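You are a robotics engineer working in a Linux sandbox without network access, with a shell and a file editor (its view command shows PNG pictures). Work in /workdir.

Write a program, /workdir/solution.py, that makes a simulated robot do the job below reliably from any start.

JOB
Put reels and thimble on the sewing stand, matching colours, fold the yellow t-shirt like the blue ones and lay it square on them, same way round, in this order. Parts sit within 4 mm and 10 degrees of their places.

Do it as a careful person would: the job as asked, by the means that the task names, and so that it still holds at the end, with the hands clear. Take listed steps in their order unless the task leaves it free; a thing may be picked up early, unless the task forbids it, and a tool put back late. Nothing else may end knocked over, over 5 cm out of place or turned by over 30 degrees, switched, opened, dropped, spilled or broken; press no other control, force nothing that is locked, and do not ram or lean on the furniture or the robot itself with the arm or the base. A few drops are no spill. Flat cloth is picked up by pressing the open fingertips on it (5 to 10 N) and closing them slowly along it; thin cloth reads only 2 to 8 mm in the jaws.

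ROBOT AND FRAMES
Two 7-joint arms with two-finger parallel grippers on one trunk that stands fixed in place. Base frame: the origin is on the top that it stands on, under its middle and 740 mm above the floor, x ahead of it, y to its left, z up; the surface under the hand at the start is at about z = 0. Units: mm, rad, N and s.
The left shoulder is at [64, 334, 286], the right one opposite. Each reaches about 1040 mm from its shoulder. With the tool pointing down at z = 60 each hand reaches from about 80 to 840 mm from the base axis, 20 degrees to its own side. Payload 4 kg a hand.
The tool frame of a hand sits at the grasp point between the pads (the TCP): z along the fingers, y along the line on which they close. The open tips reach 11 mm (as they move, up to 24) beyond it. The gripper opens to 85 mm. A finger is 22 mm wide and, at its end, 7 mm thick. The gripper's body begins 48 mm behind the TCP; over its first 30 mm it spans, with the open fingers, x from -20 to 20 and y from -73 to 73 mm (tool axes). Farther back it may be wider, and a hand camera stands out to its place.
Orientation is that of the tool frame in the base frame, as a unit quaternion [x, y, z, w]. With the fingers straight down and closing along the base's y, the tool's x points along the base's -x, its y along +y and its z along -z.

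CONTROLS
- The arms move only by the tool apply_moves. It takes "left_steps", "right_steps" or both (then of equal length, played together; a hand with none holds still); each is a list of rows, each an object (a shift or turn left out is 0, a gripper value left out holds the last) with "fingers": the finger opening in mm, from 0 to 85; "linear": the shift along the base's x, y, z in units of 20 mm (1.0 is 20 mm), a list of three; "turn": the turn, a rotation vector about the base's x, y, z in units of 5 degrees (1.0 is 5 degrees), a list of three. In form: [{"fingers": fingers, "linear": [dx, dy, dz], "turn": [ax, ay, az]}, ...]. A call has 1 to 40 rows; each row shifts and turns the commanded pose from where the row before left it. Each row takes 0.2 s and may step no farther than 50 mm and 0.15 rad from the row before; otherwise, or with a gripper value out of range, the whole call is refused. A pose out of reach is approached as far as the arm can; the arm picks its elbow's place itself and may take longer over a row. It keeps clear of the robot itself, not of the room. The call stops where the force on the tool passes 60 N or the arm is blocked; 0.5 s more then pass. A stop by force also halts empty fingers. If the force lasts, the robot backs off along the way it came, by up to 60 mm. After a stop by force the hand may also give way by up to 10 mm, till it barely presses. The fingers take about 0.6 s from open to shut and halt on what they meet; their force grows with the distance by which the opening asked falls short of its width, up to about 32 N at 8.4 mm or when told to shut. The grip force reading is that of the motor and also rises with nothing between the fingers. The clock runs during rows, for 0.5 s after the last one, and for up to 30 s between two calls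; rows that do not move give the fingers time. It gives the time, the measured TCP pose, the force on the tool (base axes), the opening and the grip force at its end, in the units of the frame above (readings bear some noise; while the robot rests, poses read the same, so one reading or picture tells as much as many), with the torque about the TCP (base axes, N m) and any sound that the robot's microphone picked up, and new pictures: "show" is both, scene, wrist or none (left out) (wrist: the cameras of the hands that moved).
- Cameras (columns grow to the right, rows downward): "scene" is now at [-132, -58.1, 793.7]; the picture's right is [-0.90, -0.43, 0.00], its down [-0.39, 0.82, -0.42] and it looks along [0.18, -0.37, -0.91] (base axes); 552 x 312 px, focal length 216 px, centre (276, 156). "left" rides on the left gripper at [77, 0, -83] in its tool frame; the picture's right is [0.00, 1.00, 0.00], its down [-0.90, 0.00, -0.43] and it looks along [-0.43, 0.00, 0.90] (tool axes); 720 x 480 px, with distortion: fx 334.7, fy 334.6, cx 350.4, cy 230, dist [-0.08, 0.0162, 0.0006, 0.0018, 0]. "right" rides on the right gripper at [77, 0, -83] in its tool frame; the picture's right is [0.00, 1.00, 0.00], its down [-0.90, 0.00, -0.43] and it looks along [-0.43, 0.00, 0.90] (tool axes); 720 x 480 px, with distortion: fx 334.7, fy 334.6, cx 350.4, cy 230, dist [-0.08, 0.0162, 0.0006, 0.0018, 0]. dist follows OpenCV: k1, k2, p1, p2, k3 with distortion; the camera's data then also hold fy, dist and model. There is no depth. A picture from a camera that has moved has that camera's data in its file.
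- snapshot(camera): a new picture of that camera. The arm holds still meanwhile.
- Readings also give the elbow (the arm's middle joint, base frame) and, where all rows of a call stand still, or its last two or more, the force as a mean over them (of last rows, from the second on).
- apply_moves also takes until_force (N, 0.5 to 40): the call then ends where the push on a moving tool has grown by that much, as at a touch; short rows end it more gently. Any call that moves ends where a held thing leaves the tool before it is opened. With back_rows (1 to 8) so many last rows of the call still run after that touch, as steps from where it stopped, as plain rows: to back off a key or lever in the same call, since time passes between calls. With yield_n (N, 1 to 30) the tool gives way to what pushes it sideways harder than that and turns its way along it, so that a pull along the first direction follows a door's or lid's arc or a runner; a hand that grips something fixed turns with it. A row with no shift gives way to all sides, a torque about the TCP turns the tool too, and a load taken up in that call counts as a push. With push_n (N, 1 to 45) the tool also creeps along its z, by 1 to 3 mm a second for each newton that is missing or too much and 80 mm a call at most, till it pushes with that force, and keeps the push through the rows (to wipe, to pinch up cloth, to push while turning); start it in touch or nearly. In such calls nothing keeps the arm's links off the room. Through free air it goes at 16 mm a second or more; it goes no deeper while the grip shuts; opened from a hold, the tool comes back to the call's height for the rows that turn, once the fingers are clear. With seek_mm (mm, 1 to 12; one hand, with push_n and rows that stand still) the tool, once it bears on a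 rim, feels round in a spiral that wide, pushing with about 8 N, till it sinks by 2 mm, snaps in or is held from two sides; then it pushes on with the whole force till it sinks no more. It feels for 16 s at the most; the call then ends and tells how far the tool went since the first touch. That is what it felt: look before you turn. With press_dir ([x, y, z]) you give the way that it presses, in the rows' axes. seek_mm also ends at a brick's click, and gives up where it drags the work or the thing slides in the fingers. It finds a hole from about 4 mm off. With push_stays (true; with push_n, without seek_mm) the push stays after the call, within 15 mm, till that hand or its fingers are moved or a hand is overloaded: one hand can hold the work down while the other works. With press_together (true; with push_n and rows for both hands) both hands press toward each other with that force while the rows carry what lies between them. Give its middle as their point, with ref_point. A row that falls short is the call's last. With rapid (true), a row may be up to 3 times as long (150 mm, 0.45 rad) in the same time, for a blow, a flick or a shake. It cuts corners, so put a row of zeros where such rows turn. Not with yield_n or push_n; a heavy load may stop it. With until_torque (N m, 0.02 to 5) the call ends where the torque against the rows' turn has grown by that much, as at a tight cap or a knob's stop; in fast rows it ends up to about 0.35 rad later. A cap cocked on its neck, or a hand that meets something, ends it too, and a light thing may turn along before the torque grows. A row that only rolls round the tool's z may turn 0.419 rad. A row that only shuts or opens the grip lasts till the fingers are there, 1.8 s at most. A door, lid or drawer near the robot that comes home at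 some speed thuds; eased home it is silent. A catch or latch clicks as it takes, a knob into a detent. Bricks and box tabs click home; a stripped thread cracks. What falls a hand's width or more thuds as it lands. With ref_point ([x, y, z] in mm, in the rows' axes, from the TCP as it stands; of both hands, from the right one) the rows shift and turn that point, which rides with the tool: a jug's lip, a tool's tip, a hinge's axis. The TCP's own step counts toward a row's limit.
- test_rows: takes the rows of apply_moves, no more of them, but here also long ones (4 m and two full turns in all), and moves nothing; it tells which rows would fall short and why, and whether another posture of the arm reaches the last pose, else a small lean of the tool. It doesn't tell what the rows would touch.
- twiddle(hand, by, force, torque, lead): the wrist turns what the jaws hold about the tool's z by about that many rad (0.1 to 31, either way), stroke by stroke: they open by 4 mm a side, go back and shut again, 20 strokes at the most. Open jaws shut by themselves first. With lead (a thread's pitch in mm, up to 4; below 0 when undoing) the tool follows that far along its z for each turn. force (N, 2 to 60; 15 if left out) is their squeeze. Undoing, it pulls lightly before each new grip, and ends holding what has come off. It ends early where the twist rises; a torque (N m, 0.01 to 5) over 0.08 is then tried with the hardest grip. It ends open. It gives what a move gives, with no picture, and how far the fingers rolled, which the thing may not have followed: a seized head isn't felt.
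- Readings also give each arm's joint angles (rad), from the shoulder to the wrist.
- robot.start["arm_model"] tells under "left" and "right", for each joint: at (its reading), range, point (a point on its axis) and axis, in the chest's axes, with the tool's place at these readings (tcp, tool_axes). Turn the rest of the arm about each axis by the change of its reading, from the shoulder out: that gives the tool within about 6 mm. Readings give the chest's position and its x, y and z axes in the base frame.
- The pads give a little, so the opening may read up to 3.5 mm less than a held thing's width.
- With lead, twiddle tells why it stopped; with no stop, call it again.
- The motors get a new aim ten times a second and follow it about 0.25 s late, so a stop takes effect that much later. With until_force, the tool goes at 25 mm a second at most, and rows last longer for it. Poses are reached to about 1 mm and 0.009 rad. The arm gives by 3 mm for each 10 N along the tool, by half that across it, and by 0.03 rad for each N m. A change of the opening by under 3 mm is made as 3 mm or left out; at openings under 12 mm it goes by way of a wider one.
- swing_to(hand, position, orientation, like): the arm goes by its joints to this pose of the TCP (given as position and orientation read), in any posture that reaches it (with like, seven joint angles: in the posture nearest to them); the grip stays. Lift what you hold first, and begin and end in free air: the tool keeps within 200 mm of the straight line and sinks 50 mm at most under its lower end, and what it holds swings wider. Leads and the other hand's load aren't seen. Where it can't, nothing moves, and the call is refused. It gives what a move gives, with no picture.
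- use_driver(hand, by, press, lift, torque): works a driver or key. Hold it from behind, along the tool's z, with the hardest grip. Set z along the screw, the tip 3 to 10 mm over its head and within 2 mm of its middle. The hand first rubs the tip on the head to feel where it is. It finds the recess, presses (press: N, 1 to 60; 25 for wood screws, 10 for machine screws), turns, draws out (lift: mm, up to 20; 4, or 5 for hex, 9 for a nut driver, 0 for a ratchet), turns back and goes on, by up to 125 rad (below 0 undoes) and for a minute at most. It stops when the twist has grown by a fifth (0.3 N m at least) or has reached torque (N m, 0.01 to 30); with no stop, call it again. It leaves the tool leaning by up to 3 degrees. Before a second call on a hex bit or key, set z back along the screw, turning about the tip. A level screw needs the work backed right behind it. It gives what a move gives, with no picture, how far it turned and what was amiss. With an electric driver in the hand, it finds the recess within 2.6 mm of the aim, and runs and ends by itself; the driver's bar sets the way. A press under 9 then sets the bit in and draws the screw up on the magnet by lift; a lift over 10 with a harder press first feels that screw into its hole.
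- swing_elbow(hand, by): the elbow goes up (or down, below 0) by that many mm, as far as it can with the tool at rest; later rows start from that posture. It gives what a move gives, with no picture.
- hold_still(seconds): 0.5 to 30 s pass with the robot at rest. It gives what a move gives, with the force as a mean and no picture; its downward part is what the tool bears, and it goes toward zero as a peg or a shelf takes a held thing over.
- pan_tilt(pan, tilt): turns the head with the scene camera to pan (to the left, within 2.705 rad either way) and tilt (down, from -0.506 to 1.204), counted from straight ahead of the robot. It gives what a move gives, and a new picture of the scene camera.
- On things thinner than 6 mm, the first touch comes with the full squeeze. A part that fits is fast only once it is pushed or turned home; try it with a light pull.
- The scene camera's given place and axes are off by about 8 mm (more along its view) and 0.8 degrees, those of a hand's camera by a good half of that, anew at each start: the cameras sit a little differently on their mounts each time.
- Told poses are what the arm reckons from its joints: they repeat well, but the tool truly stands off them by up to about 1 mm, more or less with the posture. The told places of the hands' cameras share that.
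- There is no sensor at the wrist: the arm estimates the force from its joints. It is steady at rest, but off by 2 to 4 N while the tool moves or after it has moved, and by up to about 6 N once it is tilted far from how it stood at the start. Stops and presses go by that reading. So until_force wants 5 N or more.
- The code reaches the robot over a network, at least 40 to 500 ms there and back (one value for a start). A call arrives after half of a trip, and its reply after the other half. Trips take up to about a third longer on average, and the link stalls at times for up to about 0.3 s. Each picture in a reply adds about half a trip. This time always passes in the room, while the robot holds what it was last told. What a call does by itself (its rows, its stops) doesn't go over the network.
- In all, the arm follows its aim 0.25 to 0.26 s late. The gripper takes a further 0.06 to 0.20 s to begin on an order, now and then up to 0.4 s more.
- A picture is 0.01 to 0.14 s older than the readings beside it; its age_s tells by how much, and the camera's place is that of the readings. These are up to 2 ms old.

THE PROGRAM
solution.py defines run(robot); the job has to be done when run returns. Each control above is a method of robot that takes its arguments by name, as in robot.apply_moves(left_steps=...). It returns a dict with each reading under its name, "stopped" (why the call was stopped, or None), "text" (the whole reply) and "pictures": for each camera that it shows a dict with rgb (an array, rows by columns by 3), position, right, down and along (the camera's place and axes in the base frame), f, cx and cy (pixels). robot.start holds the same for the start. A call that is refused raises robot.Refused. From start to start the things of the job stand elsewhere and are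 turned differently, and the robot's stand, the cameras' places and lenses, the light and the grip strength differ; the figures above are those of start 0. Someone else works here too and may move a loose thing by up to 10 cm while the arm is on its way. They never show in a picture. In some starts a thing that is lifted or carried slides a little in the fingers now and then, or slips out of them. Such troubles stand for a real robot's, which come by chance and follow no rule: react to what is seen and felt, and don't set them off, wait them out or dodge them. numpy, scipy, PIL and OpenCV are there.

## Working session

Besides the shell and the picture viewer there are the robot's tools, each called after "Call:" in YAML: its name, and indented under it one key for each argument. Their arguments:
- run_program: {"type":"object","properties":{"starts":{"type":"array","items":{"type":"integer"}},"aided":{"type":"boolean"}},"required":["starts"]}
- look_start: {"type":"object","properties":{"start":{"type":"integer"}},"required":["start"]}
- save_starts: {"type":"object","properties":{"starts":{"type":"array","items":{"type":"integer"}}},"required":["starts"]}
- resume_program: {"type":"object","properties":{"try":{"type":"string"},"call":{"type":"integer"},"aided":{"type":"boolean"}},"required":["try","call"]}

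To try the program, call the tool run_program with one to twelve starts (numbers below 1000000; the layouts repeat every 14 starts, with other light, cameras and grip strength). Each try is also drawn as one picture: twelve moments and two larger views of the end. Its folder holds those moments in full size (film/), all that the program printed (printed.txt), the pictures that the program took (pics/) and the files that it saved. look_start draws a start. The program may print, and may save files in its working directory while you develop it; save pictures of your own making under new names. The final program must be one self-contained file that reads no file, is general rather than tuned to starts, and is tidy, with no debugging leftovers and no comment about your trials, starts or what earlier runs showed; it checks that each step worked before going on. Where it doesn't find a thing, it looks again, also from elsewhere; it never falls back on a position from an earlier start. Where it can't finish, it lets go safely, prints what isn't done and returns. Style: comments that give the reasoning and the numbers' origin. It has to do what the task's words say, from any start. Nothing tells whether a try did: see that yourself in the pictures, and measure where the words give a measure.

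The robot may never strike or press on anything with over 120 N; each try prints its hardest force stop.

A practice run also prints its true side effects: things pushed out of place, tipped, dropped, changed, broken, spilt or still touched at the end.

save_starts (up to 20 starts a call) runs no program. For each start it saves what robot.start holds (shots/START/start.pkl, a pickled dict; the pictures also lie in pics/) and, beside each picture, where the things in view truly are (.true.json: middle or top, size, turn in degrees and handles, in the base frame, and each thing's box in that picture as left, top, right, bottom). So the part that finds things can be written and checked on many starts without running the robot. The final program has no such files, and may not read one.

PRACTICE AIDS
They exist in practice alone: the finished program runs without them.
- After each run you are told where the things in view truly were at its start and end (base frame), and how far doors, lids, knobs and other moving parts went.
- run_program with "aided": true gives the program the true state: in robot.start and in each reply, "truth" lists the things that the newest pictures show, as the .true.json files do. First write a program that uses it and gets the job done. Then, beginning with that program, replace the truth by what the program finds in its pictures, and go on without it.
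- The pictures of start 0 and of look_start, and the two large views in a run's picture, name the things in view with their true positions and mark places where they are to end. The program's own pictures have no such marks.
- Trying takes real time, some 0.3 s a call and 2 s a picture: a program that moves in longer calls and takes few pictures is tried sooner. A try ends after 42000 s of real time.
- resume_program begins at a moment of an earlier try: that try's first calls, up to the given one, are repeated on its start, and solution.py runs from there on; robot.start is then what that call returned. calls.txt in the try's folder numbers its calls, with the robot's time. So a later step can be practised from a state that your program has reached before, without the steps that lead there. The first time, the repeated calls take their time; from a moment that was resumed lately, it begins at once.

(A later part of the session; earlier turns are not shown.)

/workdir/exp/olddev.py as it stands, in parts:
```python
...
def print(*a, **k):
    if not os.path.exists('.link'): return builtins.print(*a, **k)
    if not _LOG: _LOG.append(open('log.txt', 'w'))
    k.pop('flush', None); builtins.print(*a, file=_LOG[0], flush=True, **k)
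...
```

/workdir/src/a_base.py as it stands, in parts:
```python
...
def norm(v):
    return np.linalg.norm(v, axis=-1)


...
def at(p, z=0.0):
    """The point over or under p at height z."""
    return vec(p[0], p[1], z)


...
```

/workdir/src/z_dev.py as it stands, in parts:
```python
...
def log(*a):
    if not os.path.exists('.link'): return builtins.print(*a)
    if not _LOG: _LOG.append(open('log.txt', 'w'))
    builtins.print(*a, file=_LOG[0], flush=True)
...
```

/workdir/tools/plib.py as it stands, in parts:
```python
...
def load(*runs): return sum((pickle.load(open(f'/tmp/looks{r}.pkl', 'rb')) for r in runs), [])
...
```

View /workdir/pics/m.png

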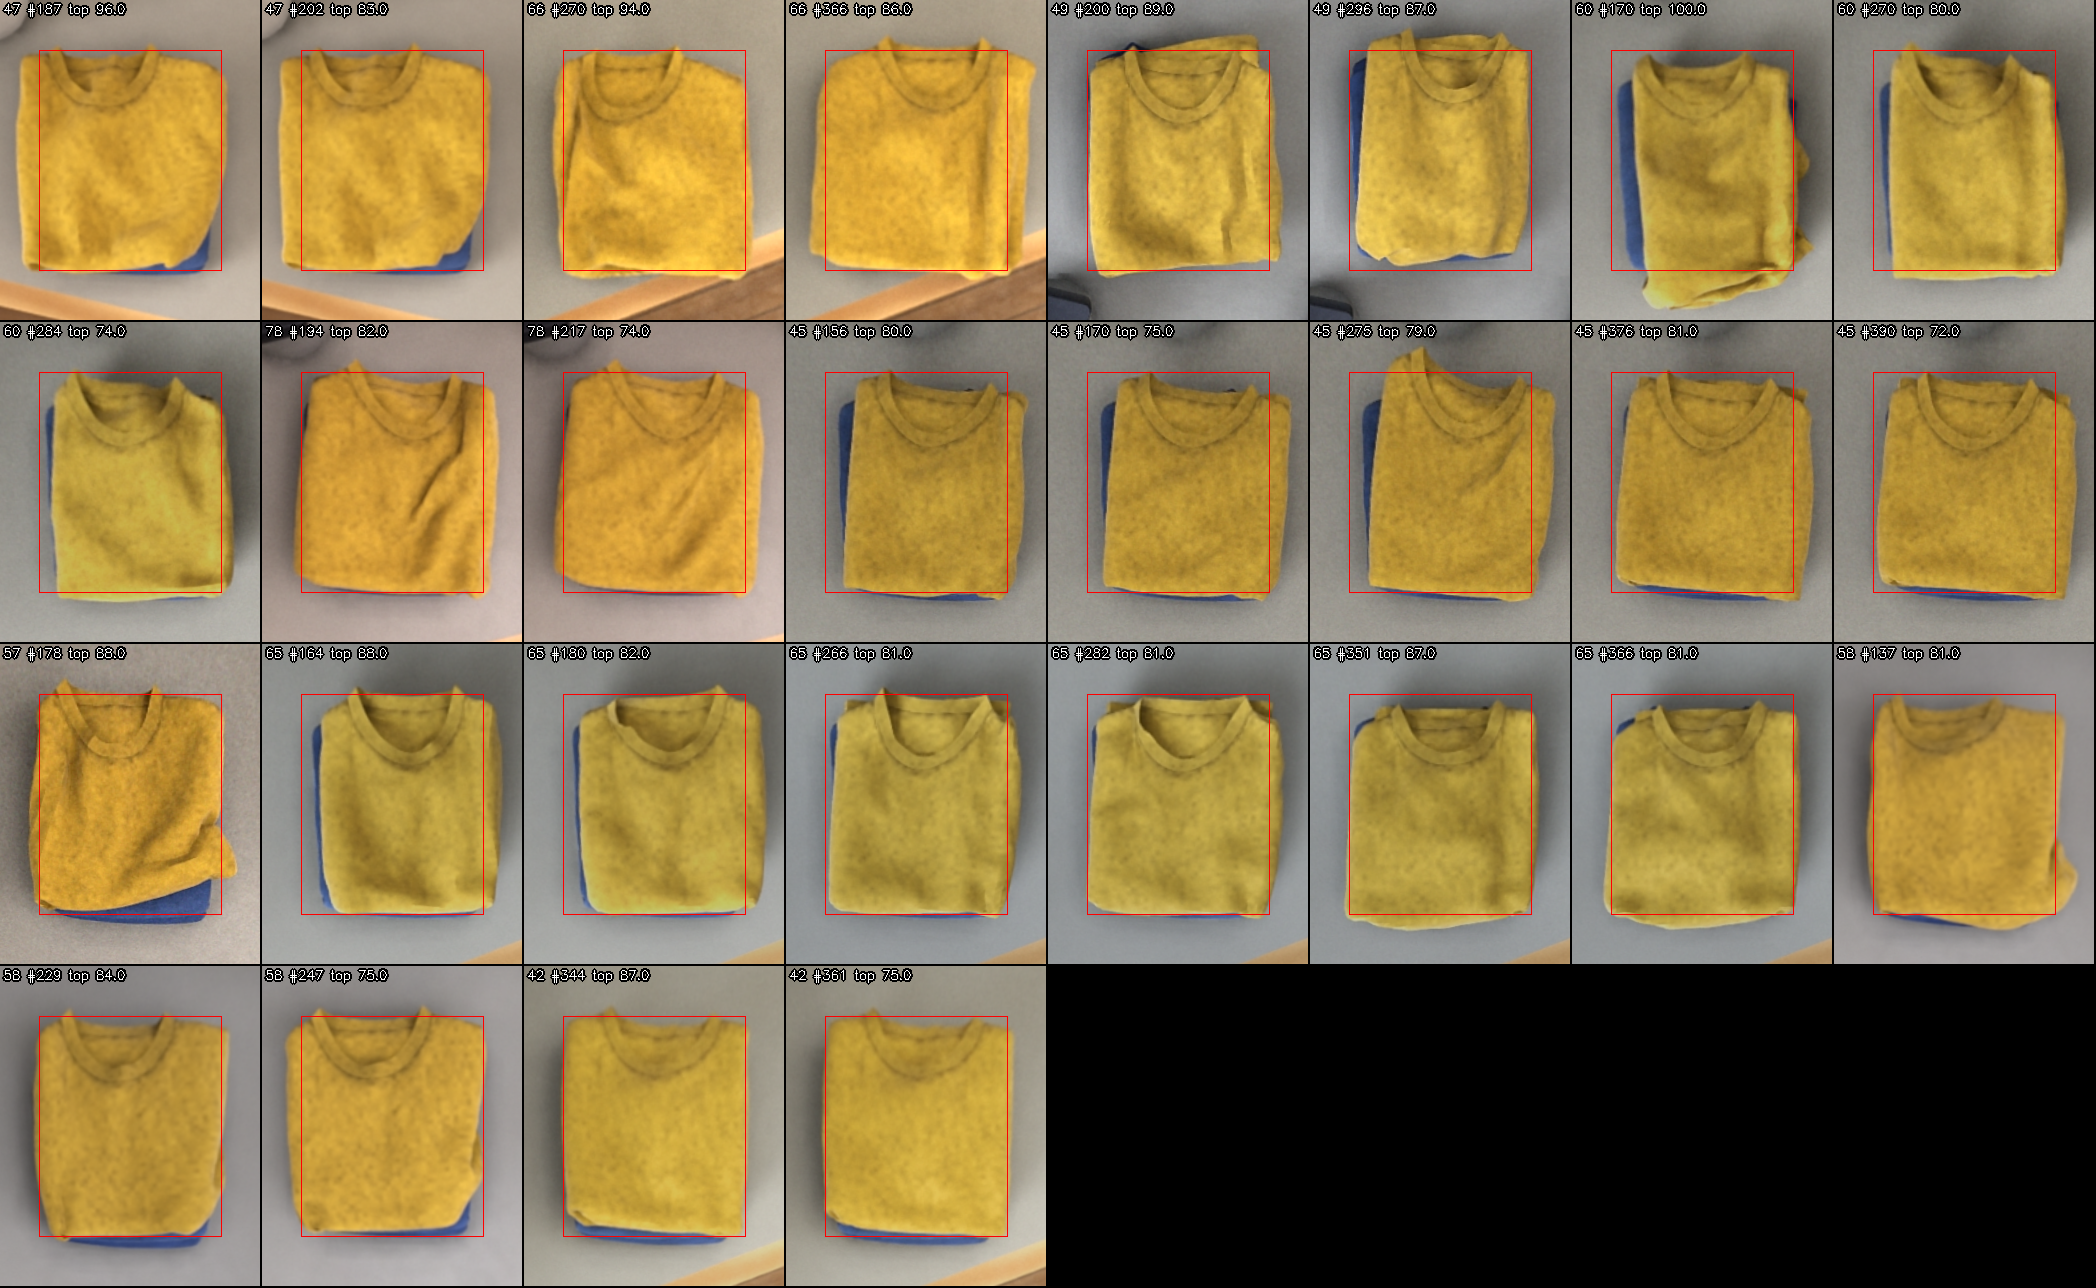

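```bash
cd /workdir && cat > tools/bias.py <<'E'
import sys,glob,re,numpy as np
np.set_printoptions(precision=1,suppress=True,linewidth=200)
def arr(s): return np.array([float(x) for x in s.split()])
R=[]
for run in sys.argv[1:]:
    for d in sorted(glob.glob(f'runs/{run}_start*')):
        st=''
        for l in open(d+'/log.txt'):
            if 'STAGE' in l: st=l.split()[1]; prm=l if st=='finish' else prm if st=='pat' else ''
            if l.startswith('   PILE'): pile=arr(re.findall(r'\[([^\]]*)\]',l)[0])
            if l.startswith('   HALVED'): hv=l.split()[1:]
            if l.startswith('   CHOSEN') and st=='finish':
                a=[arr(x) for x in re.findall(r'\[([^\]]*)\]',l)]; e=a[2][:2]-pile[:2]; t=np.radians(pile[2]); side=np.sign(e@[np.cos(t),np.sin(t)]); cost=l.split()[1]; yaws=a[0]; ang=a[2][2]
            if l.startswith('   EDGES'):
                E=arr(re.findall(r'\[([^\]]*)\]',l)[0]); first,last=(E[0],E[2]) if side>0 else (-E[2],-E[0])
                o=re.findall(r"'open': (\d+)",prm)
                print(d[5:],st,'side',side,'open',o,'first',first,'last',last,'bottom',E[1],'top',E[3],'cost',cost,'yaws',yaws,'ang',ang,'len',hv[1],'x',hv[-1])
                if st=='finish': R.append((first,last,E[1],E[3]))
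R=np.array(R); print(np.median(R,0),R.mean(0),R.std(0))
E
python3 tools/bias.py 026
```

```text
026_start42 finish side 1.0 open ['46'] first 1.6 last 4.5 bottom 4.5 top 7.0 cost 2.8 yaws [ 1.6 -1.6] ang 1.2 len 209.0 x 3.0
026_start42 pat side 1.0 open ['46'] first 0.3 last 6.7 bottom 2.5 top 4.6 cost 2.8 yaws [ 1.6 -1.6] ang 1.2 len 209.0 x 3.0
026_start45 finish side 1.0 open ['46'] first 18.6 last 10.3 bottom 1.3 top 0.3 cost 3.0 yaws [ 1.6 -1.6] ang 1.4 len 211.0 x 13.5
026_start45 pat side 1.0 open ['46'] first 16.1 last 13.3 bottom -0.1 top -1.4 cost 3.0 yaws [ 1.6 -1.6] ang 1.4 len 211.0 x 13.5
026_start45 finish side 1.0 open ['36'] first 18.6 last 16.0 bottom 1.0 top 6.8 cost 3.2 yaws [ 1.6 -1.6] ang 1.4 len 210.0 x 19.5
026_start45 finish side 1.0 open ['46'] first 5.6 last 14.7 bottom 3.8 top 7.8 cost 2.6 yaws [ 1.6 -1.6] ang 1.4 len 208.0 x 10.5
026_start45 pat side 1.0 open ['46'] first 5.3 last 16.0 bottom 4.3 top 7.2 cost 2.6 yaws [ 1.6 -1.6] ang 1.4 len 208.0 x 10.5
026_start47 finish side -1.0 open ['36'] first -3.6 last 20.5 bottom 1.8 top 9.2 cost 6.9 yaws [ 1.6 -1.6] ang -1.4 len 211.0 x 7.5
026_start47 pat side -1.0 open ['36'] first -5.9 last 20.8 bottom 2.1 top 8.7 cost 6.9 yaws [ 1.6 -1.6] ang -1.4 len 211.0 x 7.5
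026_start49 finish side 1.0 open ['46'] first 5.6 last 12.7 bottom -8.7 top 4.2 cost 7.4 yaws [1.6 1.6] ang 1.8 len 221.0 x 12.0
026_start49 finish side 1.0 open ['36'] first 14.1 last -0.3 bottom 4.3 top 16.5 cost 8.2 yaws [1.6 1.6] ang -1.4 len 207.0 x 4.5
026_start57 finish side -1.0 open ['46'] first 2.2 last 10.4 bottom 8.9 top 15.0 cost 2.6 yaws [ 1.6 -1.6] ang 1.4 len 216.0 x 12.0
026_start58 finish side -1.0 open ['36'] first -3.3 last 6.2 bottom -3.9 top -0.4 cost 7.1 yaws [ 1.6 -1.6] ang 1.8 len 210.0 x 6.0
026_start58 finish side -1.0 open ['46'] first -0.1 last 7.6 bottom -0.2 top 4.2 cost 1.8 yaws [ 1.6 -1.6] ang 1.8 len 215.0 x -1.5
026_start58 pat side -1.0 open ['46'] first 4.9 last 17.7 bottom 4.8 top 10.3 cost 1.8 yaws [ 1.6 -1.6] ang 1.8 len 215.0 x -1.5
026_start60 finish side 1.0 open ['36'] first 27.3 last 5.3 bottom -23.7 top -1.8 cost 2.0 yaws [ 1.6 -1.6] ang 1.4 len 213.0 x 16.5
026_start60 finish side 1.0 open ['46'] first 17.1 last 8.1 bottom -8.2 top 2.4 cost 3.2 yaws [ 1.6 -1.6] ang 1.3 len 216.0 x 15.0
026_start60 pat side 1.0 open ['46'] first 14.4 last 9.7 bottom -7.2 top 1.8 cost 3.2 yaws [ 1.6 -1.6] ang 1.3 len 216.0 x 15.0
026_start65 finish side 1.0 open ['36'] first 15.2 last 11.1 bottom -2.0 top 10.3 cost 1.2 yaws [ 1.6 -1.6] ang 1.2 len 209.0 x -6.0
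026_start65 pat side 1.0 open ['36'] first 12.1 last 13.8 bottom -2.2 top 7.9 cost 1.2 yaws [ 1.6 -1.6] ang 1.2 len 209.0 x -6.0
026_start65 finish side 1.0 open ['46'] first 5.8 last 9.7 bottom 0.4 top 10.6 cost 1.3 yaws [ 1.6 -1.6] ang 1.2 len 210.0 x 4.5
026_start65 pat side 1.0 open ['46'] first 2.7 last 10.5 bottom -0.6 top 9.0 cost 1.3 yaws [ 1.6 -1.6] ang 1.2 len 210.0 x 4.5
026_start65 finish side 1.0 open ['36'] first -1.6 last 4.8 bottom -10.6 top -1.0 cost 1.7 yaws [ 1.6 -1.6] ang 1.2 len 214.0 x -13.5
026_start65 pat side 1.0 open ['36'] first -3.5 last 5.2 bottom -10.3 top -2.1 cost 1.7 yaws [ 1.6 -1.6] ang 1.2 len 214.0 x -13.5
026_start66 finish side -1.0 open ['36'] first -6.4 last 7.6 bottom -8.2 top 6.6 cost 12.6 yaws [-1.6 -1.6] ang 1.2 len 216.0 x 6.0
026_start66 finish side 1.0 open ['46'] first -8.9 last 21.4 bottom -2.9 top 14.9 cost 11.3 yaws [1.6 1.6] ang -1.9 len 220.0 x -4.5
026_start78 finish side 1.0 open ['36'] first -3.2 last 12.8 bottom -2.3 top 3.8 cost 4.4 yaws [1.6 1.6] ang -1.8 len 214.0 x 7.5
026_start78 pat side 1.0 open ['36'] first -4.6 last 15.2 bottom -1.8 top 5.2 cost 4.4 yaws [1.6 1.6] ang -1.8 len 214.0 x 7.5
[ 3.9 10.  -1.1  6.7] [ 5.8 10.2 -2.5  6.5] [10.   5.4  7.2  5.4]
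```

```bash
cd /workdir && for p in "57 253" "67 321" "67 154" "42 177"; do set -- $p; echo == $1; n=$(grep -n "^#$2 " runs/026_start$1/log.txt | head -1 | cut -d: -f1); sed -n "$((n-10)),$((n+2))p" runs/026_start$1/log.txt | grep -v " pic " | sed 's/F\[[^]]*\]//g; s/out of reach, approached as far as the arm can//' | cut -c1-260; done
```

```text
== 57
   STAGE flatten 5559 
   CUFFS -1 {'left': [-178, -72], 'right': [163, -47]}
   CHOSEN 3.7 -0.85
#246 take 13 t725 +7.1 r6 l:[370,-274,217] w29.9  q[1.1,1.1,0.0,0.4,-0.0,1.7,-0.2] r:[115,-508,216] w30.4  q[-0.9,0.2,0.5,2.1,-0.1,1.3,0.6]  
#247 pinch 5 t727 +2.1 r4 l:[370,-274,57] w29.9  q[1.1,1.1,0.0,0.8,-0.0,1.2,-0.2] r:[115,-504,56] w30.4  q[-0.8,0.5,0.4,2.4,-0.2,0.5,0.5]  
#248 pinch 12 t736 +8.9 r107 l:[370,-275,34] w2.3  q[1.1,1.2,0.0,0.8,-0.0,1.2,-0.2] r:[114,-504,36] w2.9  q[-0.9,0.6,0.3,2.4,-0.2,0.4,0.5]  
#249 flatten 11 t740 +3.4 r38 l:[368,-150,272] w2.3  q[1.0,0.7,0.0,1.0,-0.0,1.5,-0.1] r:[118,-383,266] w2.9  q[-0.9,0.2,0.6,2.2,-0.2,1.6,0.8]  
#250 flatten 11 t740 +1.0 r12 l:[368,-143,304] w2.3  q[1.0,0.6,0.0,1.0,-0.0,1.5,-0.1] r:[118,-382,270] w2.9  q[-0.9,0.2,0.6,2.2,-0.2,1.6,0.8]  ["right hand : row 1 (row 1: the arm would meet the robot's body; short by 27.0 mm and 0.122 rad)"]
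#251 raise_elbow:swing_elbow 0 t742 +1.1 r12 r:[118,-382,270] w2.9  q[-0.9,0.2,0.6,2.2,-0.2,1.6,0.8]  ['right hand : row 1']
#252 flatten 12 t745 +3.4 r37 l:[369,-157,241] w2.3  q[1.0,0.7,-0.0,1.1,0.0,1.4,-0.1] r:[119,-389,236] w2.9  q[-0.8,0.2,0.5,2.3,-0.2,1.5,0.7]  
#253 flatten 12 t746 +1.2 r12 l:[369,-145,303] w2.3  q[1.0,0.6,-0.0,1.0,0.0,1.5,-0.1] r:[116,-383,270] w2.9  q[-0.9,0.2,0.6,2.2,-0.2,1.6,0.8]  ["right hand : row 2 (row 2: the arm would meet the robot's body; short by 27.0 mm and 0.122 rad)"]
   TROUBLE the right hand did not get where it should
#254 put_down 1 t748 +1.4 r16 r:[117,-382,270] w29.6  q[-0.9,0.2,0.6,2.2,-0.2,1.6,0.8]  
== 67
   COLLAR [ 250.1 -414.6  221.7] 1.63 0.003; [ 263.9 -409.7  225.7] 0.76 -0.003; [ 307.1 -338.1  244.8] 0.62 -0.003; [ 326.2 -299.   250.3] 0.58 -0.001;
   STAGE flatten 7258 
   CUFFS -1 {'left': [-183, -64], 'right': [139, -54]}
   CHOSEN 7.2 -0.81
#315 take 13 t919 +7.4 r9 l:[343,-244,216] w29.6  q[1.2,0.9,0.2,0.8,-0.2,1.5,-0.2] r:[113,-475,214] w29.6  q[-1.4,0.2,-0.2,2.1,0.0,1.4,0.3]  
#316 pinch 5 t922 +2.9 r17 l:[345,-244,57] w29.6  q[1.2,1.0,0.2,1.0,-0.2,1.1,-0.2] r:[115,-471,56] w29.6  q[-1.1,0.5,-0.1,2.4,0.2,0.6,-0.1]  
#317 pinch 12 t926 +4.5 r67 l:[343,-244,34] w2.4  q[1.2,1.1,0.2,1.0,-0.2,1.1,-0.2] r:[115,-471,37] w2.7  q[-1.1,0.6,-0.1,2.4,0.3,0.5,-0.1]  
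#318 flatten 11 t929 +2.6 r38 l:[344,-155,147] w2.4  q[1.2,0.7,0.3,1.3,-0.2,1.1,-0.1] r:[124,-382,137] w2.7  q[-0.9,0.3,-0.3,2.4,0.1,1.0,-0.3]  ["right hand : row 4 (row 4: the arm would meet the robot's body; short by 11.0 mm and 0.017 rad)"]
#319 raise_elbow:swing_elbow 0 t930 +1.0 r13 l:[344,-155,147] w2.4  q[1.2,0.7,0.3,1.3,-0.2,1.1,-0.1]  ['left hand : row 1']
#320 raise_elbow:swing_elbow 0 t931 +1.2 r14 r:[124,-382,137] w2.7  q[-0.9,0.3,-0.3,2.4,0.1,1.0,-0.3]  ['right hand : row 1']
#321 flatten 10 t933 +1.9 r26 l:[344,-155,147] w2.4  q[1.2,0.7,0.3,1.3,-0.2,1.1,-0.1] r:[124,-382,137] w2.7  q[-0.9,0.3,-0.3,2.4,0.1,1.0,-0.3]  ["right hand : row 1 (row 1: the arm would meet the robot's body; short by 10.0 mm and 0.017 rad)"]
   TROUBLE the right hand did not get where it should
#322 put_down 1 t934 +1.4 r18 r:[124,-382,137] w29.9  q[-0.9,0.3,-0.3,2.4,0.1,1.0,-0.3]  
== 67
   SHIRT [[179, -588, 7], [285, -344, 16], [149, -70, 8], [377, -422, 2]] [278, -181, 2] 0.56 30.0
   HALVED 0.51 401.0 87.0
   COLLAR [ 274.3 -181.2  313.5] 1.73 0.001; [ 331.2 -268.3  294.4] 0.79 -0.001; [ 327.2 -256.6  297.8] 0.70 -0.003; [ 336.3 -284.7  295.4] 0.56 -0.005; [  97.9 -233.4   84.5] 0.56 -0.012;
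   STAGE flatten 2586 
   CUFFS -1 {'left': [-177, -40], 'right': [184, -57]}
   CHOSEN 0.7 0.71
#150 take 12 t390 +5.7 r4 l:[303,-132,329] w29.9  q[1.1,0.5,0.0,1.1,0.0,1.5,0.5] r:[377,-432,328] w29.6  q[-0.9,0.3,-0.7,1.5,0.2,1.6,0.6]  
#151 take 11 t393 +3.0 r2 l:[123,-81,218] w29.9  q[1.2,0.4,-0.2,1.7,0.1,1.1,0.9] r:[362,-354,217] w29.6  q[-0.7,0.3,-0.8,1.9,0.2,1.2,0.5]  
#152 raise_elbow:swing_elbow 0 t394 +1.4 r1 r:[362,-355,217] w29.6  q[-0.6,0.3,-0.7,1.9,0.2,1.2,0.6]  ['right hand : row 1']
#153 pinch 5 t396 +2.0 r1 l:[123,-81,56] w29.9  q[1.3,0.6,-0.2,1.9,0.2,0.6,0.8] r:[359,-355,57] w29.6  q[-0.4,0.5,-0.4,2.3,0.5,0.4,0.3]  
#154 pinch 12 t400 +3.8 r45 l:[123,-81,35] w3.2  q[1.3,0.7,-0.2,1.9,0.2,0.5,0.8] r:[360,-355,34] w0.0  q[-0.3,0.6,-0.3,2.3,0.6,0.3,0.2] stopped in row 12 (right hand): the held thing left the tool 
   TROUBLE stopped in row 12 (right hand): the held thing left the tool; the commanded pose is now the measured one
#155 put_down 1 t401 +1.4 r12 l:[123,-81,35] w30.4  q[1.3,0.7,-0.2,1.9,0.2,0.5,0.8] r:[360,-355,34] w29.9  q[-0.3,0.6,-0.3,2.3,0.6,0.3,0.2]  
== 42
   SHIRT [[227, -113, 2], [278, -206, 22], [245, -527, 8], [394, -290, 4]] [245, -489, 2] 0.62 34.0
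   HALVED 0.37 230.0 16.0
   COLLAR [ 111.5 -290.7   81.9] 0.72 -0.002; [ 119.5 -358.2  101.9] 0.66 0.001; [ 113.  -275.7   91.1] 0.64 0.001; [ 358.3 -242.9  298. ] 0.61 -0.002; [ 357.  -391.2  243.5] 0.59 0.011;
   HEM [ 304.7 -169.8  148.3] 0.31 92496.0
#172 approach 5 t440 +5.1 r4 l:[301,-172,178] w30.5  q[1.3,0.7,0.4,1.3,-0.2,1.2,-0.9]  
#173 pinch 4 t442 +1.5 r1 l:[301,-171,56] w30.5  q[1.3,0.9,0.3,1.4,-0.3,0.9,-0.9]  
#174 pinch 12 t450 +7.9 r80 l:[301,-171,34] w1.6  q[1.3,0.9,0.3,1.4,-0.3,0.9,-0.9]  
   STAGE spread 3246 
#175 raise_elbow:swing_elbow 0 t451 +1.5 r16 r:[384,-458,380] w85.3  q[-0.7,0.3,-0.5,1.4,0.1,1.7,0.3]  ['right hand : row 1']
#176 trail 8 t453 +2.3 r22 l:[302,-281,348] w0.3  q[1.2,0.9,0.3,0.3,-0.3,1.8,-1.1] r:[330,-524,256] w85.3  q[-0.9,0.3,-0.4,1.8,0.1,1.3,0.5]  
#177 trail 12 t454 +0.9 r8 l:[302,-290,355] w0.3  q[1.3,0.9,0.3,0.4,-0.3,1.8,-1.1] r:[331,-533,260] w85.3  q[-0.9,0.3,-0.4,1.8,0.1,1.3,0.5] stopped in row 1 (left hand): the held thing left the tool 
   TROUBLE stopped in row 1 (left hand): the held thing left the tool; the commanded pose is now the measured one
#178 put_down 1 t456 +1.6 r6 l:[301,-290,355] w30.5  q[1.3,0.9,0.3,0.4,-0.3,1.8,-1.1] r:[331,-533,260] w30.5  q[-0.9,0.2,-0.4,1.8,0.1,1.3,0.5]  
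```

```bash
cd /workdir && cat > tools/at.sh <<'E'
#!/bin/bash
# at.sh run start call before after
f=/workdir/runs/$1_start$2/log.txt; n=$(grep -n "^#$3 " $f | head -1 | cut -d: -f1); echo "== $2"; sed -n "$((n>$4 ? n-$4 : 1)),$((n+$5))p" $f | grep -v " pic " | sed 's/F\[[^]]*\]//g; s/out of reach, approached as far as the arm can//' | cut -c1-${W:-240}
E
chmod +x tools/at.sh; tools/at.sh 026 45 283 14 14; tools/at.sh 026 49 212 8 10; tools/at.sh 026 49 317 14 2; tools/at.sh 026 66 286 12 6; tools/at.sh 026 66 102 10 14; grep -n "rest(" src/*.py
```

```text
== 45
   SHIRT [[165, 44, 43], [167, 71, 43], [220, -41, 52], [200, 69, 43]] [130, 16, 49] 0.27 79.0
#276 look_from 8 t779 +3.3 r3 r:[306,-109,209] w85.3  q[0.7,0.2,0.4,2.0,-0.5,1.1,-1.0]  
#277 look_from 9 t781 +2.7 r2 r:[290,-2,211] w85.3  q[0.9,0.5,0.1,1.5,-0.3,1.4,-0.5]  
#278 look_from 8 t784 +3.0 r3 r:[276,91,213] w85.3  q[1.1,0.7,-0.1,1.2,0.1,1.6,0.0]  
#279 overlook 10 t788 +3.5 r3 l:[308,142,381] w85.3  q[0.6,0.2,0.0,1.4,-0.1,1.8,-0.6] r:[309,-136,381] w85.3  q[0.8,0.2,0.3,1.4,-0.0,1.8,-0.6]  
   SHIRT [[165, 44, 43], [167, 71, 43], [220, -41, 52], [200, 69, 43]] [130, 16, 49] 0.27 79.0
   STAGE grab 5420 
#280 approach 7 t791 +3.1 r2 r:[105,-27,176] w45.2  q[1.2,0.2,-0.0,2.1,-0.2,0.9,-1.1]  
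#281 grab 3 t793 +2.0 r15 r:[102,-26,68] w45.2  q[1.4,0.4,0.1,2.3,-0.2,0.4,-1.3]  
#282 grab 11 t796 +3.0 r40 r:[102,-26,22] w45.2  q[1.4,0.6,0.0,2.3,-0.2,0.2,-1.2] stopped in row 11 (right hand): TOUCH 
#283 grab 1 t798 +1.6 r19 r:[102,-26,24] w0.0  q[1.4,0.6,0.0,2.3,-0.2,0.3,-1.2]  
   TROUBLE the fingers shut on nothing
#284 put_down 1 t799 +1.8 r26 l:[308,142,381] w29.6  q[0.6,0.2,0.0,1.4,-0.1,1.8,-0.6] r:[102,-26,24] w29.9  q[1.4,0.6,0.0,2.3,-0.2,0.3,-1.2]  
#285 let_go 1 t800 +0.8 r9 l:[308,142,381] w29.6  q[0.6,0.2,0.0,1.4,-0.1,1.8,-0.6] r:[102,-26,24] w29.9  q[1.4,0.6,0.0,2.3,-0.2,0.3,-1.2]  
#286 let_go 3 t802 +1.8 r22 l:[320,137,459] w29.6  q[0.5,0.3,-0.2,1.1,-0.0,2.1,-0.6] r:[104,-26,102] w29.9  q[1.5,0.4,0.1,2.2,-0.1,0.6,-1.3]  
#287 overlook 8 t804 +2.3 r7 l:[287,138,380] w85.3  q[0.5,0.3,-0.2,1.4,-0.0,1.9,-0.7] r:[286,-141,381] w85.3  q[0.9,0.2,0.3,1.4,-0.1,1.9,-0.6]  
   SHIRT [[165, 45, 43], [167, 71, 43], [220, -41, 52], [200, 69, 43]] [131, 17, 43] 0.27 77.0
   STAGE grab 5559 
#288 approach 7 t807 +3.1 r2 r:[116,-24,177] w45.2  q[1.3,0.2,0.1,2.1,-0.2,0.9,-1.1]  
#289 grab 3 t809 +2.0 r18 r:[111,-25,67] w45.2  q[1.5,0.5,0.1,2.3,-0.1,0.4,-1.3]  
#290 grab 11 t810 +1.2 r19 r:[111,-27,66] w38.3  q[1.5,0.5,0.1,2.3,-0.1,0.4,-1.3] stopped in row 3 (right hand): TOUCH 
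#291 grab 1 t812 +1.1 r20 r:[111,-26,68] w3.2  q[1.5,0.4,0.1,2.3,-0.1,0.4,-1.3]  
#292 trail 5 t814 +1.9 r26 r:[112,-24,257] w2.9  q[1.5,0.2,0.1,1.8,-0.0,1.3,-1.4]  
== 49
#208 overlook 10 t612 +3.6 r4 l:[303,53,381] w85.2  q[1.0,0.2,0.3,1.4,-0.1,1.7,-0.8] r:[303,-228,381] w85.2  q[0.6,0.2,0.2,1.5,-0.0,1.9,-0.3]  
   SHIRT [[286, -78, 43], [325, -117, 45], [191, -76, 56], [239, -131, 43]] [314, -63, 48] 0.28 89.0
   STAGE grab 4229 
#209 approach 8 t615 +3.1 r2 l:[76,-76,177] w45.2  q[1.6,0.4,0.1,1.8,-0.0,0.9,-1.5]  
#210 grab 3 t617 +1.4 r5 l:[82,-76,67] w45.2  q[1.2,0.6,-0.1,1.9,-0.4,0.7,-1.0]  
#211 grab 11 t620 +3.2 r51 l:[81,-76,25] w45.2  q[1.2,0.7,-0.1,2.0,-0.4,0.6,-0.9] stopped in row 11 (left hand): TOUCH 
#212 grab 1 t622 +2.1 r33 l:[82,-76,26] w0.0  q[1.2,0.7,-0.1,2.0,-0.4,0.6,-0.9]  
   TROUBLE the fingers shut on nothing
#213 put_down 1 t624 +1.6 r24 l:[81,-76,26] w30.0  q[1.2,0.7,-0.1,2.0,-0.4,0.6,-0.9] r:[303,-228,381] w30.4  q[0.6,0.2,0.2,1.5,-0.0,1.9,-0.3]  
#214 let_go 1 t624 +0.9 r16 l:[81,-76,26] w30.0  q[1.2,0.7,-0.1,2.0,-0.4,0.6,-0.9] r:[303,-228,381] w30.4  q[0.6,0.2,0.2,1.5,-0.0,1.9,-0.3]  
#215 let_go 3 t626 +1.9 r26 l:[91,-77,78] w30.0  q[1.2,0.6,-0.1,1.9,-0.4,0.7,-1.0] r:[315,-223,420] w30.4  q[0.3,0.3,-0.1,1.3,0.0,2.1,-0.4]  ['right hand : row 2 (row 2: joint 6 at its end (1 is at the shoulder); short by 11.0 mm and 0.0 ra
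#216 overlook 9 t629 +2.7 r11 l:[276,58,380] w85.2  q[1.0,0.2,0.1,1.4,-0.0,1.7,-0.9] r:[276,-223,380] w85.2  q[0.3,0.2,-0.1,1.5,-0.0,1.9,-0.5]  
   SHIRT [[290, -87, 43], [328, -125, 45], [197, -77, 55], [241, -136, 43]] [322, -68, 48] 0.29 83.0
   STAGE grab 4398 
#217 make_way 5 t632 +2.4 r2 r:[490,-198,380] w85.2  q[0.2,0.3,-0.1,1.2,0.0,1.6,-0.0]  
== 49
#305 approach 6 t926 +2.0 r1 l:[268,-40,177] w45.2  q[1.1,0.4,0.1,1.8,-0.0,0.9,-1.0]  
#306 grab 3 t928 +1.4 r8 l:[268,-40,70] w46.4  q[1.1,0.6,0.0,1.9,-0.1,0.6,-1.0]  
#307 grab 11 t929 +1.5 r31 l:[268,-41,70] w46.0  q[1.1,0.6,0.0,1.9,-0.1,0.6,-1.0] stopped in row 3 (left hand): TOUCH 
#308 grab 1 t935 +5.7 r133 l:[269,-42,73] w6.8  q[1.1,0.6,0.1,1.9,-0.0,0.6,-1.0]  
#309 trail 5 t938 +2.6 r46 l:[268,-41,255] w6.0  q[1.1,0.3,0.1,1.6,-0.0,1.2,-1.0]  
#310 trail 5 t940 +2.6 r40 l:[470,37,258] w6.0  q[0.7,0.5,0.1,1.4,-0.1,1.3,-0.6] r:[495,-204,257] w84.8  q[0.6,0.4,0.4,1.5,-0.2,1.2,-0.1]  
#311 trail 19 t946 +5.7 r77 l:[472,266,187] w6.0  q[0.3,0.4,0.2,1.8,-0.1,1.0,-0.1] r:[520,-124,237] w84.8  q[0.6,0.5,0.4,1.4,-0.2,1.2,-0.3]  
#312 pinch 13 t950 +4.5 r53 r:[373,234,56] w30.4  q[1.1,0.9,0.4,1.4,-0.9,0.8,-1.6]  
#313 pinch 12 t954 +3.7 r55 r:[373,234,37] w0.0  q[1.1,0.9,0.4,1.4,-0.9,0.8,-1.6]  
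#314 pinch 1 t956 +1.5 r21 r:[373,234,55] w30.0  q[1.1,0.9,0.4,1.4,-0.9,0.8,-1.6]  
#315 pinch 12 t959 +3.5 r48 r:[373,233,34] w0.0  q[1.1,0.9,0.4,1.4,-0.9,0.8,-1.6]  
#316 let_go 1 t961 +1.4 r15 r:[373,234,35] w30.0  q[1.1,0.9,0.4,1.4,-0.9,0.8,-1.6]  
#317 let_go 3 t962 +1.5 r17 r:[377,215,112] w30.0  q[1.1,0.8,0.4,1.4,-0.8,0.9,-1.7]  
   TROUBLE the fingers shut on nothing
#318 put_down 1 t963 +1.0 r10 r:[377,215,111] w30.0  q[1.1,0.8,0.4,1.4,-0.8,0.9,-1.7]  
== 66
#278 overlook 14 t793 +3.9 r4 l:[339,659,382] w85.0  q[-0.9,0.3,-0.0,1.3,0.0,1.6,0.9] r:[340,380,379] w85.0  q[1.3,0.9,0.4,0.4,-0.3,1.4,-1.1]  
   SHIRT [[192, 543, 43], [248, 514, 49], [249, 515, 42], [236, 566, 49]] [138, 540, 43] 0.29 94.0
   STAGE grab 5148 
#279 make_way 14 t798 +4.9 r3 r:[489,-196,382] w85.0  q[0.6,0.3,0.5,1.2,-0.2,1.6,0.1]  
#280 approach 7 t801 +3.1 r2 l:[302,476,178] w45.2  q[-0.6,0.2,-0.1,2.1,0.1,1.0,0.4]  
#281 grab 3 t803 +2.0 r30 l:[299,476,71] w41.3  q[-0.7,0.4,-0.1,2.4,0.2,0.4,0.4]  
#282 grab 11 t805 +1.4 r43 l:[299,476,71] w45.2  q[-0.6,0.4,-0.1,2.4,0.2,0.4,0.4] stopped in row 3 (left hand): TOUCH 
#283 grab 1 t807 +2.1 r70 l:[299,476,73] w6.2  q[-0.7,0.4,-0.1,2.4,0.2,0.4,0.4]  
#284 trail 5 t809 +1.9 r38 l:[297,474,256] w5.5  q[-0.7,0.2,-0.2,1.8,0.0,1.4,0.5]  
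#285 trail 10 t812 +3.1 r36 l:[226,41,256] w5.1  q[0.5,0.3,-0.7,1.8,0.1,1.3,-1.2] r:[255,-193,256] w85.0  q[0.9,0.2,0.4,1.9,-0.1,1.5,-0.5]  
#286 trail 19 t818 +5.7 r77 l:[231,272,186] w5.1  q[-0.1,0.3,-0.5,2.2,0.1,1.2,-0.5] r:[277,-115,236] w85.0  q[1.0,0.2,0.3,1.9,-0.1,1.3,-0.7]  
   TROUBLE a shirt is not to be seen
#287 put_down 1 t820 +1.9 r22 r:[277,-115,236] w29.6  q[1.0,0.2,0.3,1.9,-0.1,1.3,-0.7]  
#288 persist 11 t823 +3.2 r45 l:[224,123,70] w5.1  q[0.6,0.4,-0.3,2.4,0.4,0.4,-1.3] r:[224,-117,301] w29.6  q[1.1,0.2,0.3,1.7,-0.0,1.6,-0.8]  
#289 let_go 1 t824 +1.3 r20 l:[224,124,71] w30.0  q[0.6,0.4,-0.3,2.4,0.4,0.4,-1.3] r:[224,-117,301] w29.6  q[1.1,0.2,0.3,1.7,-0.0,1.6,-0.8]  
== 66
   PILE [152.  534.2  70.6] 0.57
   PUSH right 34 [0.3 0.9 0. ] [np.float64(0.0), np.float64(0.03), np.float64(0.0), np.float64(0.01), np.float64(0.0)]
#95 raise_elbow:swing_elbow 0 t227 +2.5 r2 l:[265,602,354] w84.6  q[-1.3,0.4,-0.5,1.3,-0.0,1.8,2.5]  ['left hand : row 1']
#96 make_way 10 t229 +2.7 r2 l:[303,642,368] w84.6  q[-1.2,0.3,-0.2,1.3,-0.2,1.7,1.4]  
#97 make_way 10 t232 +2.8 r2 l:[339,684,381] w84.6  q[-0.9,0.3,0.0,1.2,-0.0,1.6,0.0]  
#98 raise_elbow:swing_elbow 0 t234 +2.1 r1 r:[71,-92,164] w85.0  q[0.9,0.4,-0.6,2.1,-0.0,1.0,2.5]  ['right hand : row 1']
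#99 push 11 t237 +3.0 r2 r:[143,149,151] w85.0  q[0.8,0.5,-0.3,1.9,-0.6,0.6,1.9]  
#100 push 11 t240 +2.6 r2 r:[187,314,142] w85.0  q[1.5,0.7,0.4,1.6,-0.8,0.5,0.9]  ["right hand : row 8 (row 8: the arm would meet the robot's body; short by 13.0 mm and 0.07 rad)"]
#101 raise_elbow:swing_elbow 0 t242 +1.8 r1 r:[187,314,143] w85.0  q[1.4,0.7,0.1,1.6,-0.5,0.4,0.7]  ['right hand : row 1']
#102 push 4 t243 +0.9 r1 r:[187,314,142] w85.0  q[1.4,0.7,0.1,1.6,-0.5,0.4,0.7]  ["right hand : row 1 (row 1: the arm would meet the robot's body; short by 20.0 mm and 0.105 rad)"]
   TROUBLE the right hand did not get where it should
#103 put_down 1 t244 +1.6 r1 l:[339,684,381] w30.4  q[-0.9,0.3,0.0,1.2,-0.0,1.6,0.0] r:[187,314,142] w30.4  q[1.4,0.7,0.1,1.6,-0.5,0.4,0.7]  
#104 let_go 1 t245 +1.0 r1 l:[339,684,381] w30.4  q[-0.9,0.3,0.0,1.2,-0.0,1.6,0.0] r:[187,314,143] w30.4  q[1.4,0.7,0.1,1.6,-0.5,0.4,0.7]  
#105 let_go 3 t247 +1.4 r1 l:[339,684,460] w30.4  q[-0.9,0.4,0.0,0.9,-0.0,1.9,0.0] r:[186,289,216] w30.4  q[1.4,0.5,0.2,1.6,-0.4,0.5,0.6]  
#106 unjam 2 t248 +1.1 r1 r:[180,290,268] w30.4  q[1.5,0.5,0.2,1.5,-0.4,0.7,0.5]  
#107 unjam:swing_to 0 t253 +5.0 r4 r:[508,-375,380] w30.4  q[-0.1,0.3,0.0,1.2,-0.0,1.6,0.0]  
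#108 look_from 9 t255 +2.7 r2 l:[339,600,410] w85.0  q[-0.5,0.3,0.2,1.3,0.2,1.7,-1.3]  
#109 look_from 9 t258 +2.7 r3 l:[340,518,361] w85.0  q[-0.3,0.3,0.3,1.4,0.1,1.8,-2.6]  
   PILE [151.6 531.6  70.7] 0.59
   STAGE push 252 
   PUSH right 36 [0.3 0.9 0. ] [np.float64(0.0), np.float64(0.04), np.float64(0.0), np.float64(0.01), np.float64(0.0)]
#110 make_way 9 t262 +3.6 r2 l:[339,601,370] w85.0  q[-0.5,0.3,0.2,1.4,0.2,1.6,-1.4]  
#111 make_way 9 t264 +2.5 r2 l:[339,684,380] w85.0  q[-0.9,0.3,0.0,1.2,-0.0,1.6,0.0]  
src/b_motion.py:343:    def rest(self, hand, outward=0.1, reach=450, height=380):
src/b_motion.py:356:            rests = [self.rest(other, a, *place) for a in (-0.3, 0.1, 0.5, 0.9) for place in ((300, 450), (450, 380))]
src/b_motion.py:365:            rest = self.rest(hand)
```

```bash
cd /workdir && ls runs/026_start42 | grep -v "^v[0-9]" ; ls runs | tail -30 | tr '\n' ' '; cat > tools/moved.py <<'E'
import sys,glob,json,numpy as np
for run in sys.argv[1:]:
    for d in sorted(glob.glob(f'runs/{run}_start*/'), key=lambda d:int(d.split('start')[1][:-1])%14):
        F=sorted(glob.glob(d+'v*.json')); first={}; ev=[]; last={}
        for f in F:
            j=json.load(open(f))
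            for n,t in j['truth'].items():
                if 'centre' not in t or 'yellow t' in n: continue
                c=np.array(t['centre'],float); y=t.get('turn_deg',t.get('yaw_deg',0)) or 0
                first.setdefault(n,(c,y))
                if n in last and (np.linalg.norm(c-last[n][0])>6 or ('reel' not in n and 'thimble' not in n and abs((y-last[n][1]+90)%180-90)>4)):
                    if not(('reel' in n or 'thimble' in n) and n not in [e[0] for e in ev] and ev.append((n,None)) is None): ev.append((n,f"#{j['call']}:{f.split('_')[-1][:-5]} {n[:12]} {np.int_(c-first[n][0]).tolist()} {round(y-first[n][1])}"))
                    last[n]=(c,y)
                last.setdefault(n,(c,y))
        print(d[5:-1],int(d.split('start')[1][:-1])%14,'; '.join(e[1] for e in ev if e[1]))
E
python3 tools/moved.py 025 026 | cut -c1-600; python3 -c "
import json,glob;j=json.load(open(sorted(glob.glob('runs/026_start42/v*.json'))[-1]));print({k:list(v) for k,v in list(j['truth'].items())[:3]})"
```

```text
calls.txt
film
film.png
log.txt
pics
printed.txt
solution.py
024_start38 024_start4 024_start5 024_start7 024_start8 024_start9 025_start28 025_start31 025_start33 025_start35 025_start43 025_start46 025_start51 025_start52 025_start53 025_start64 025_start68 025_start69 026_start188 026_start42 026_start45 026_start47 026_start49 026_start57 026_start58 026_start60 026_start65 026_start66 026_start67 026_start78 025_start28 0 #28:from red thread r [-58, -214, 16] 0; #42:from green thread [-290, 15, 16] 0; #54:from blue thread  [-287, -135, 16] 0; #67:insert white thread [-343, -197, 84] 0; #73:from white thread [-345, -199, 16] 0; #85:from brass thimbl [-253, -223, 44] 0
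025_start43 1 #23:from red thread r [-201, 211, 16] 0; #35:from green thread [-126, -174, 16] 0; #47:from blue thread  [-18, 245, 16] 0; #59:from white thread [-88, 93, 16] 0; #71:from brass thimbl [-197, 39, 44] 0
025_start31 3 #23:from red thread r [-177, 66, 16] 0; #37:insert green thread [-264, -61, 83] 0; #43:from green thread [-264, -62, 16] 0; #55:from blue thread  [-215, -140, 16] 0; #71:from white thread [-290, 146, 16] 0; #89:from brass thimbl [-53, -235, 44] 0
025_start46 4 #23:from red thread r [-158, -182, 16] 0; #35:from green thread [-161, 237, 16] 0; #47:from blue thread  [-244, -8, 16] 0; #59:from white thread [-98, 101, 16] 0; #71:from brass thimbl [-208, 38, 44] 0
025_start33 5 #26:from red thread r [-202, 87, 16] 0; #38:from green thread [-112, -14, 16] 0; #51:from blue thread  [-272, -67, 16] 0; #65:from white thread [-241, 103, 16] 0; #78:from brass thimbl [-89, -150, 44] 0; #82:from folded blue  [15, -53, 0] 0; #91:from folded blue  [54, -47, 0] 0; #167:after folded blue  [44, -45, 0] 0
025_start35 7 #26:from red thread r [85, 159, 16] 0; #39:from green thread [-28, 206, 16] 0; #52:from blue thread  [167, 45, 16] 0; #64:from white thread [81, 29, 16] 0; #67:from brass thimbl [74, -48, 0] 0; #87:insert brass thimbl [233, 233, 83] 0; #95:from brass thimbl [233, 230, 44] 0; #178:laid leaflet [-42, 125, 0] 0; #182:flatten leaflet [-60, 136, 0] 0; #237:after sewing stand [-20, 8, 0] 0; #237:after green thread [-48, 214, 16] 0; #237:after white thread [64, 40, 16] 0; #237:after leaflet [-86, 140, 0] 0; #256:hang red thread r [63, 168, 16] 0; #256:hang brass thimbl [214, 241, 44] 0;
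025_start64 8 #23:from red thread r [-262, -106, 16] 0; #35:from green thread [-271, 77, 16] 0; #47:from blue thread  [-224, -159, 16] 0; #59:from white thread [-232, 15, 16] 0; #71:from brass thimbl [-347, -148, 44] 0
025_start51 9 #24:from red thread r [-252, 93, 16] 0; #36:from green thread [-208, -3, 16] 0; #48:from blue thread  [-261, -112, 16] 0; #60:from white thread [-247, 270, 16] 0; #72:from brass thimbl [-363, -14, 44] 0
025_start52 10 #26:from red thread r [-363, -81, 16] 0; #38:from green thread [-242, 53, 16] 0; #51:from blue thread  [-240, -52, 16] 0; #65:from white thread [-178, 23, 16] 0; #78:from brass thimbl [-240, -43, 44] 0; #83:from folded blue  [176, -64, 0] 0; #93:from folded blue  [186, -40, 0] 0; #320:trail folded blue  [192, -39, 0] 0
025_start53 11 #22:from red thread r [-201, -46, 16] 0; #34:from green thread [-197, 61, 16] 0; #46:from blue thread  [-302, 27, 16] 0; #58:from white thread [-268, -141, 16] 0; #70:from brass thimbl [-219, 132, 44] 0
025_start68 12 #24:from red thread r [-223, 76, 16] 0; #36:from green thread [-248, -87, 16] 0; #48:from blue thread  [-210, 145, 16] 0; #60:from white thread [-175, -55, 16] 0; #72:from brass thimbl [-255, -178, 44] 0
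025_start69 13 #25:from red thread r [-105, -57, 16] 0; #37:from green thread [-357, -155, 16] 0; #49:from blue thread  [-384, 7, 16] 0; #61:from white thread [-219, -184, 16] 0; #73:from brass thimbl [-328, 6, 44] 0
026_start42 0 #24:from red thread r [-58, -214, 16] 0; #36:from green thread [-291, 13, 16] 0; #48:from blue thread  [-287, -136, 16] 0; #61:from white thread [-345, -200, 16] 0; #73:from brass thimbl [-253, -223, 44] 0
026_start57 1 #23:from red thread r [-201, 210, 16] 0; #35:from green thread [-123, -173, 16] 0; #47:from blue thread  [-19, 245, 16] 0; #60:from white thread [-86, 93, 16] 0; #72:from brass thimbl [-194, 39, 44] 0
026_start58 2 #22:from red thread r [-82, 12, 16] 0; #34:from green thread [-134, -181, 16] 0; #46:from blue thread  [-188, -214, 16] 0; #58:from white thread [-224, -125, 16] 0; #61:from brass thimbl [75, -47, 0] 0; #73:insert brass thimbl [-163, -22, 82] 0; #79:from brass thimbl [-162, -19, 44] 0
026_start45 3 #22:from red thread r [-177, 66, 16] 0; #34:from green thread [-263, -61, 16] 0; #46:from blue thread  [-215, -140, 16] 0; #60:from white thread [-290, 146, 16] 0; #79:from brass thimbl [-54, -236, 44] 0
026_start60 4 #23:from red thread r [-155, -184, 16] 0; #35:from green thread [-160, 237, 16] 0; #47:from blue thread  [-241, -9, 16] 0; #60:from white thread [-95, 101, 16] 0; #72:from brass thimbl [-203, 39, 44] 0
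026_start47 5 #26:from red thread r [-201, 86, 16] 0; #38:from green thread [-111, -14, 16] 0; #51:from blue thread  [-271, -67, 16] 0; #76:insert white thread [-242, 104, 83] 0; #84:from white thread [-241, 102, 16] 0; #101:from brass thimbl [-90, -152, 44] 0; #105:from folded blue  [14, -50, 0] 0; #635:from folded blue  [7, -8, 0] 0
026_start188 6 #22:from red thread r [-155, -68, 16] 0; #34:from green thread [16, 188, 16] 0; #54:insert blue thread  [-145, 199, 83] 0; #60:from blue thread  [-143, 198, 16] 0; #72:from white thread [-142, -144, 16] 0; #84:from brass thimbl [-136, 18, 44] 0
026_start49 7 #29:from red thread r [85, 159, 16] 0; #41:from green thread [-27, 205, 16] 0; #53:from blue thread  [166, 45, 16] 0; #65:from white thread [85, 32, 16] 0; #77:from brass thimbl [235, 233, 44] 0; #145:laid folded blue  [-25, -5, 0] 0; #342:laid folded blue  [-54, -19, 0] 0
026_start78 8 #14:from red thread r [17, -78, 0] 0; #25:insert red thread r [-264, -107, 84] 0; #31:from red thread r [-263, -107, 16] 0; #43:from green thread [-272, 76, 16] 0; #55:from blue thread  [-225, -158, 16] 0; #67:from white thread [-232, 15, 16] 0; #79:from brass thimbl [-347, -148, 44] 0; #230:trail folded blue  [8, 1, 0] 0
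026_start65 9 #25:from red thread r [-251, 92, 16] 0; #37:from green thread [-208, -2, 16] 0; #49:from blue thread  [-262, -112, 16] 0; #61:from white thread [-247, 271, 16] 0; #74:from brass thimbl [-364, -14, 44] 0
026_start66 10 #30:from red thread r [-363, -84, 16] 0; #42:from green thread [-244, 54, 16] 0; #55:from blue thread  [-241, -55, 16] 0; #69:from white thread [-180, 21, 16] 0; #82:from brass thimbl [-241, -45, 44] 0; #94:from folded blue  [174, -64, 0] 0; #116:from folded blue  [184, -39, 0] 0
026_start67 11 #23:from red thread r [-202, -45, 16] 0; #35:from green thread [-198, 59, 16] 0; #47:from blue thread  [-303, 25, 16] 0; #59:from white thread [-268, -141, 16] 0; #71:from brass thimbl [-221, 131, 44] 0
{'sewing stand': ['name', 'centre', 'size', 'yaw', 'tilt', 'foot_top_z'], 'green thread reel': ['name', 'centre', 'size', 'yaw', 'tilt', 'foot_top_z'], 'blue thread reel': ['name', 'centre', 'size', 'yaw', 'tilt', 'foot_top_z']}
```

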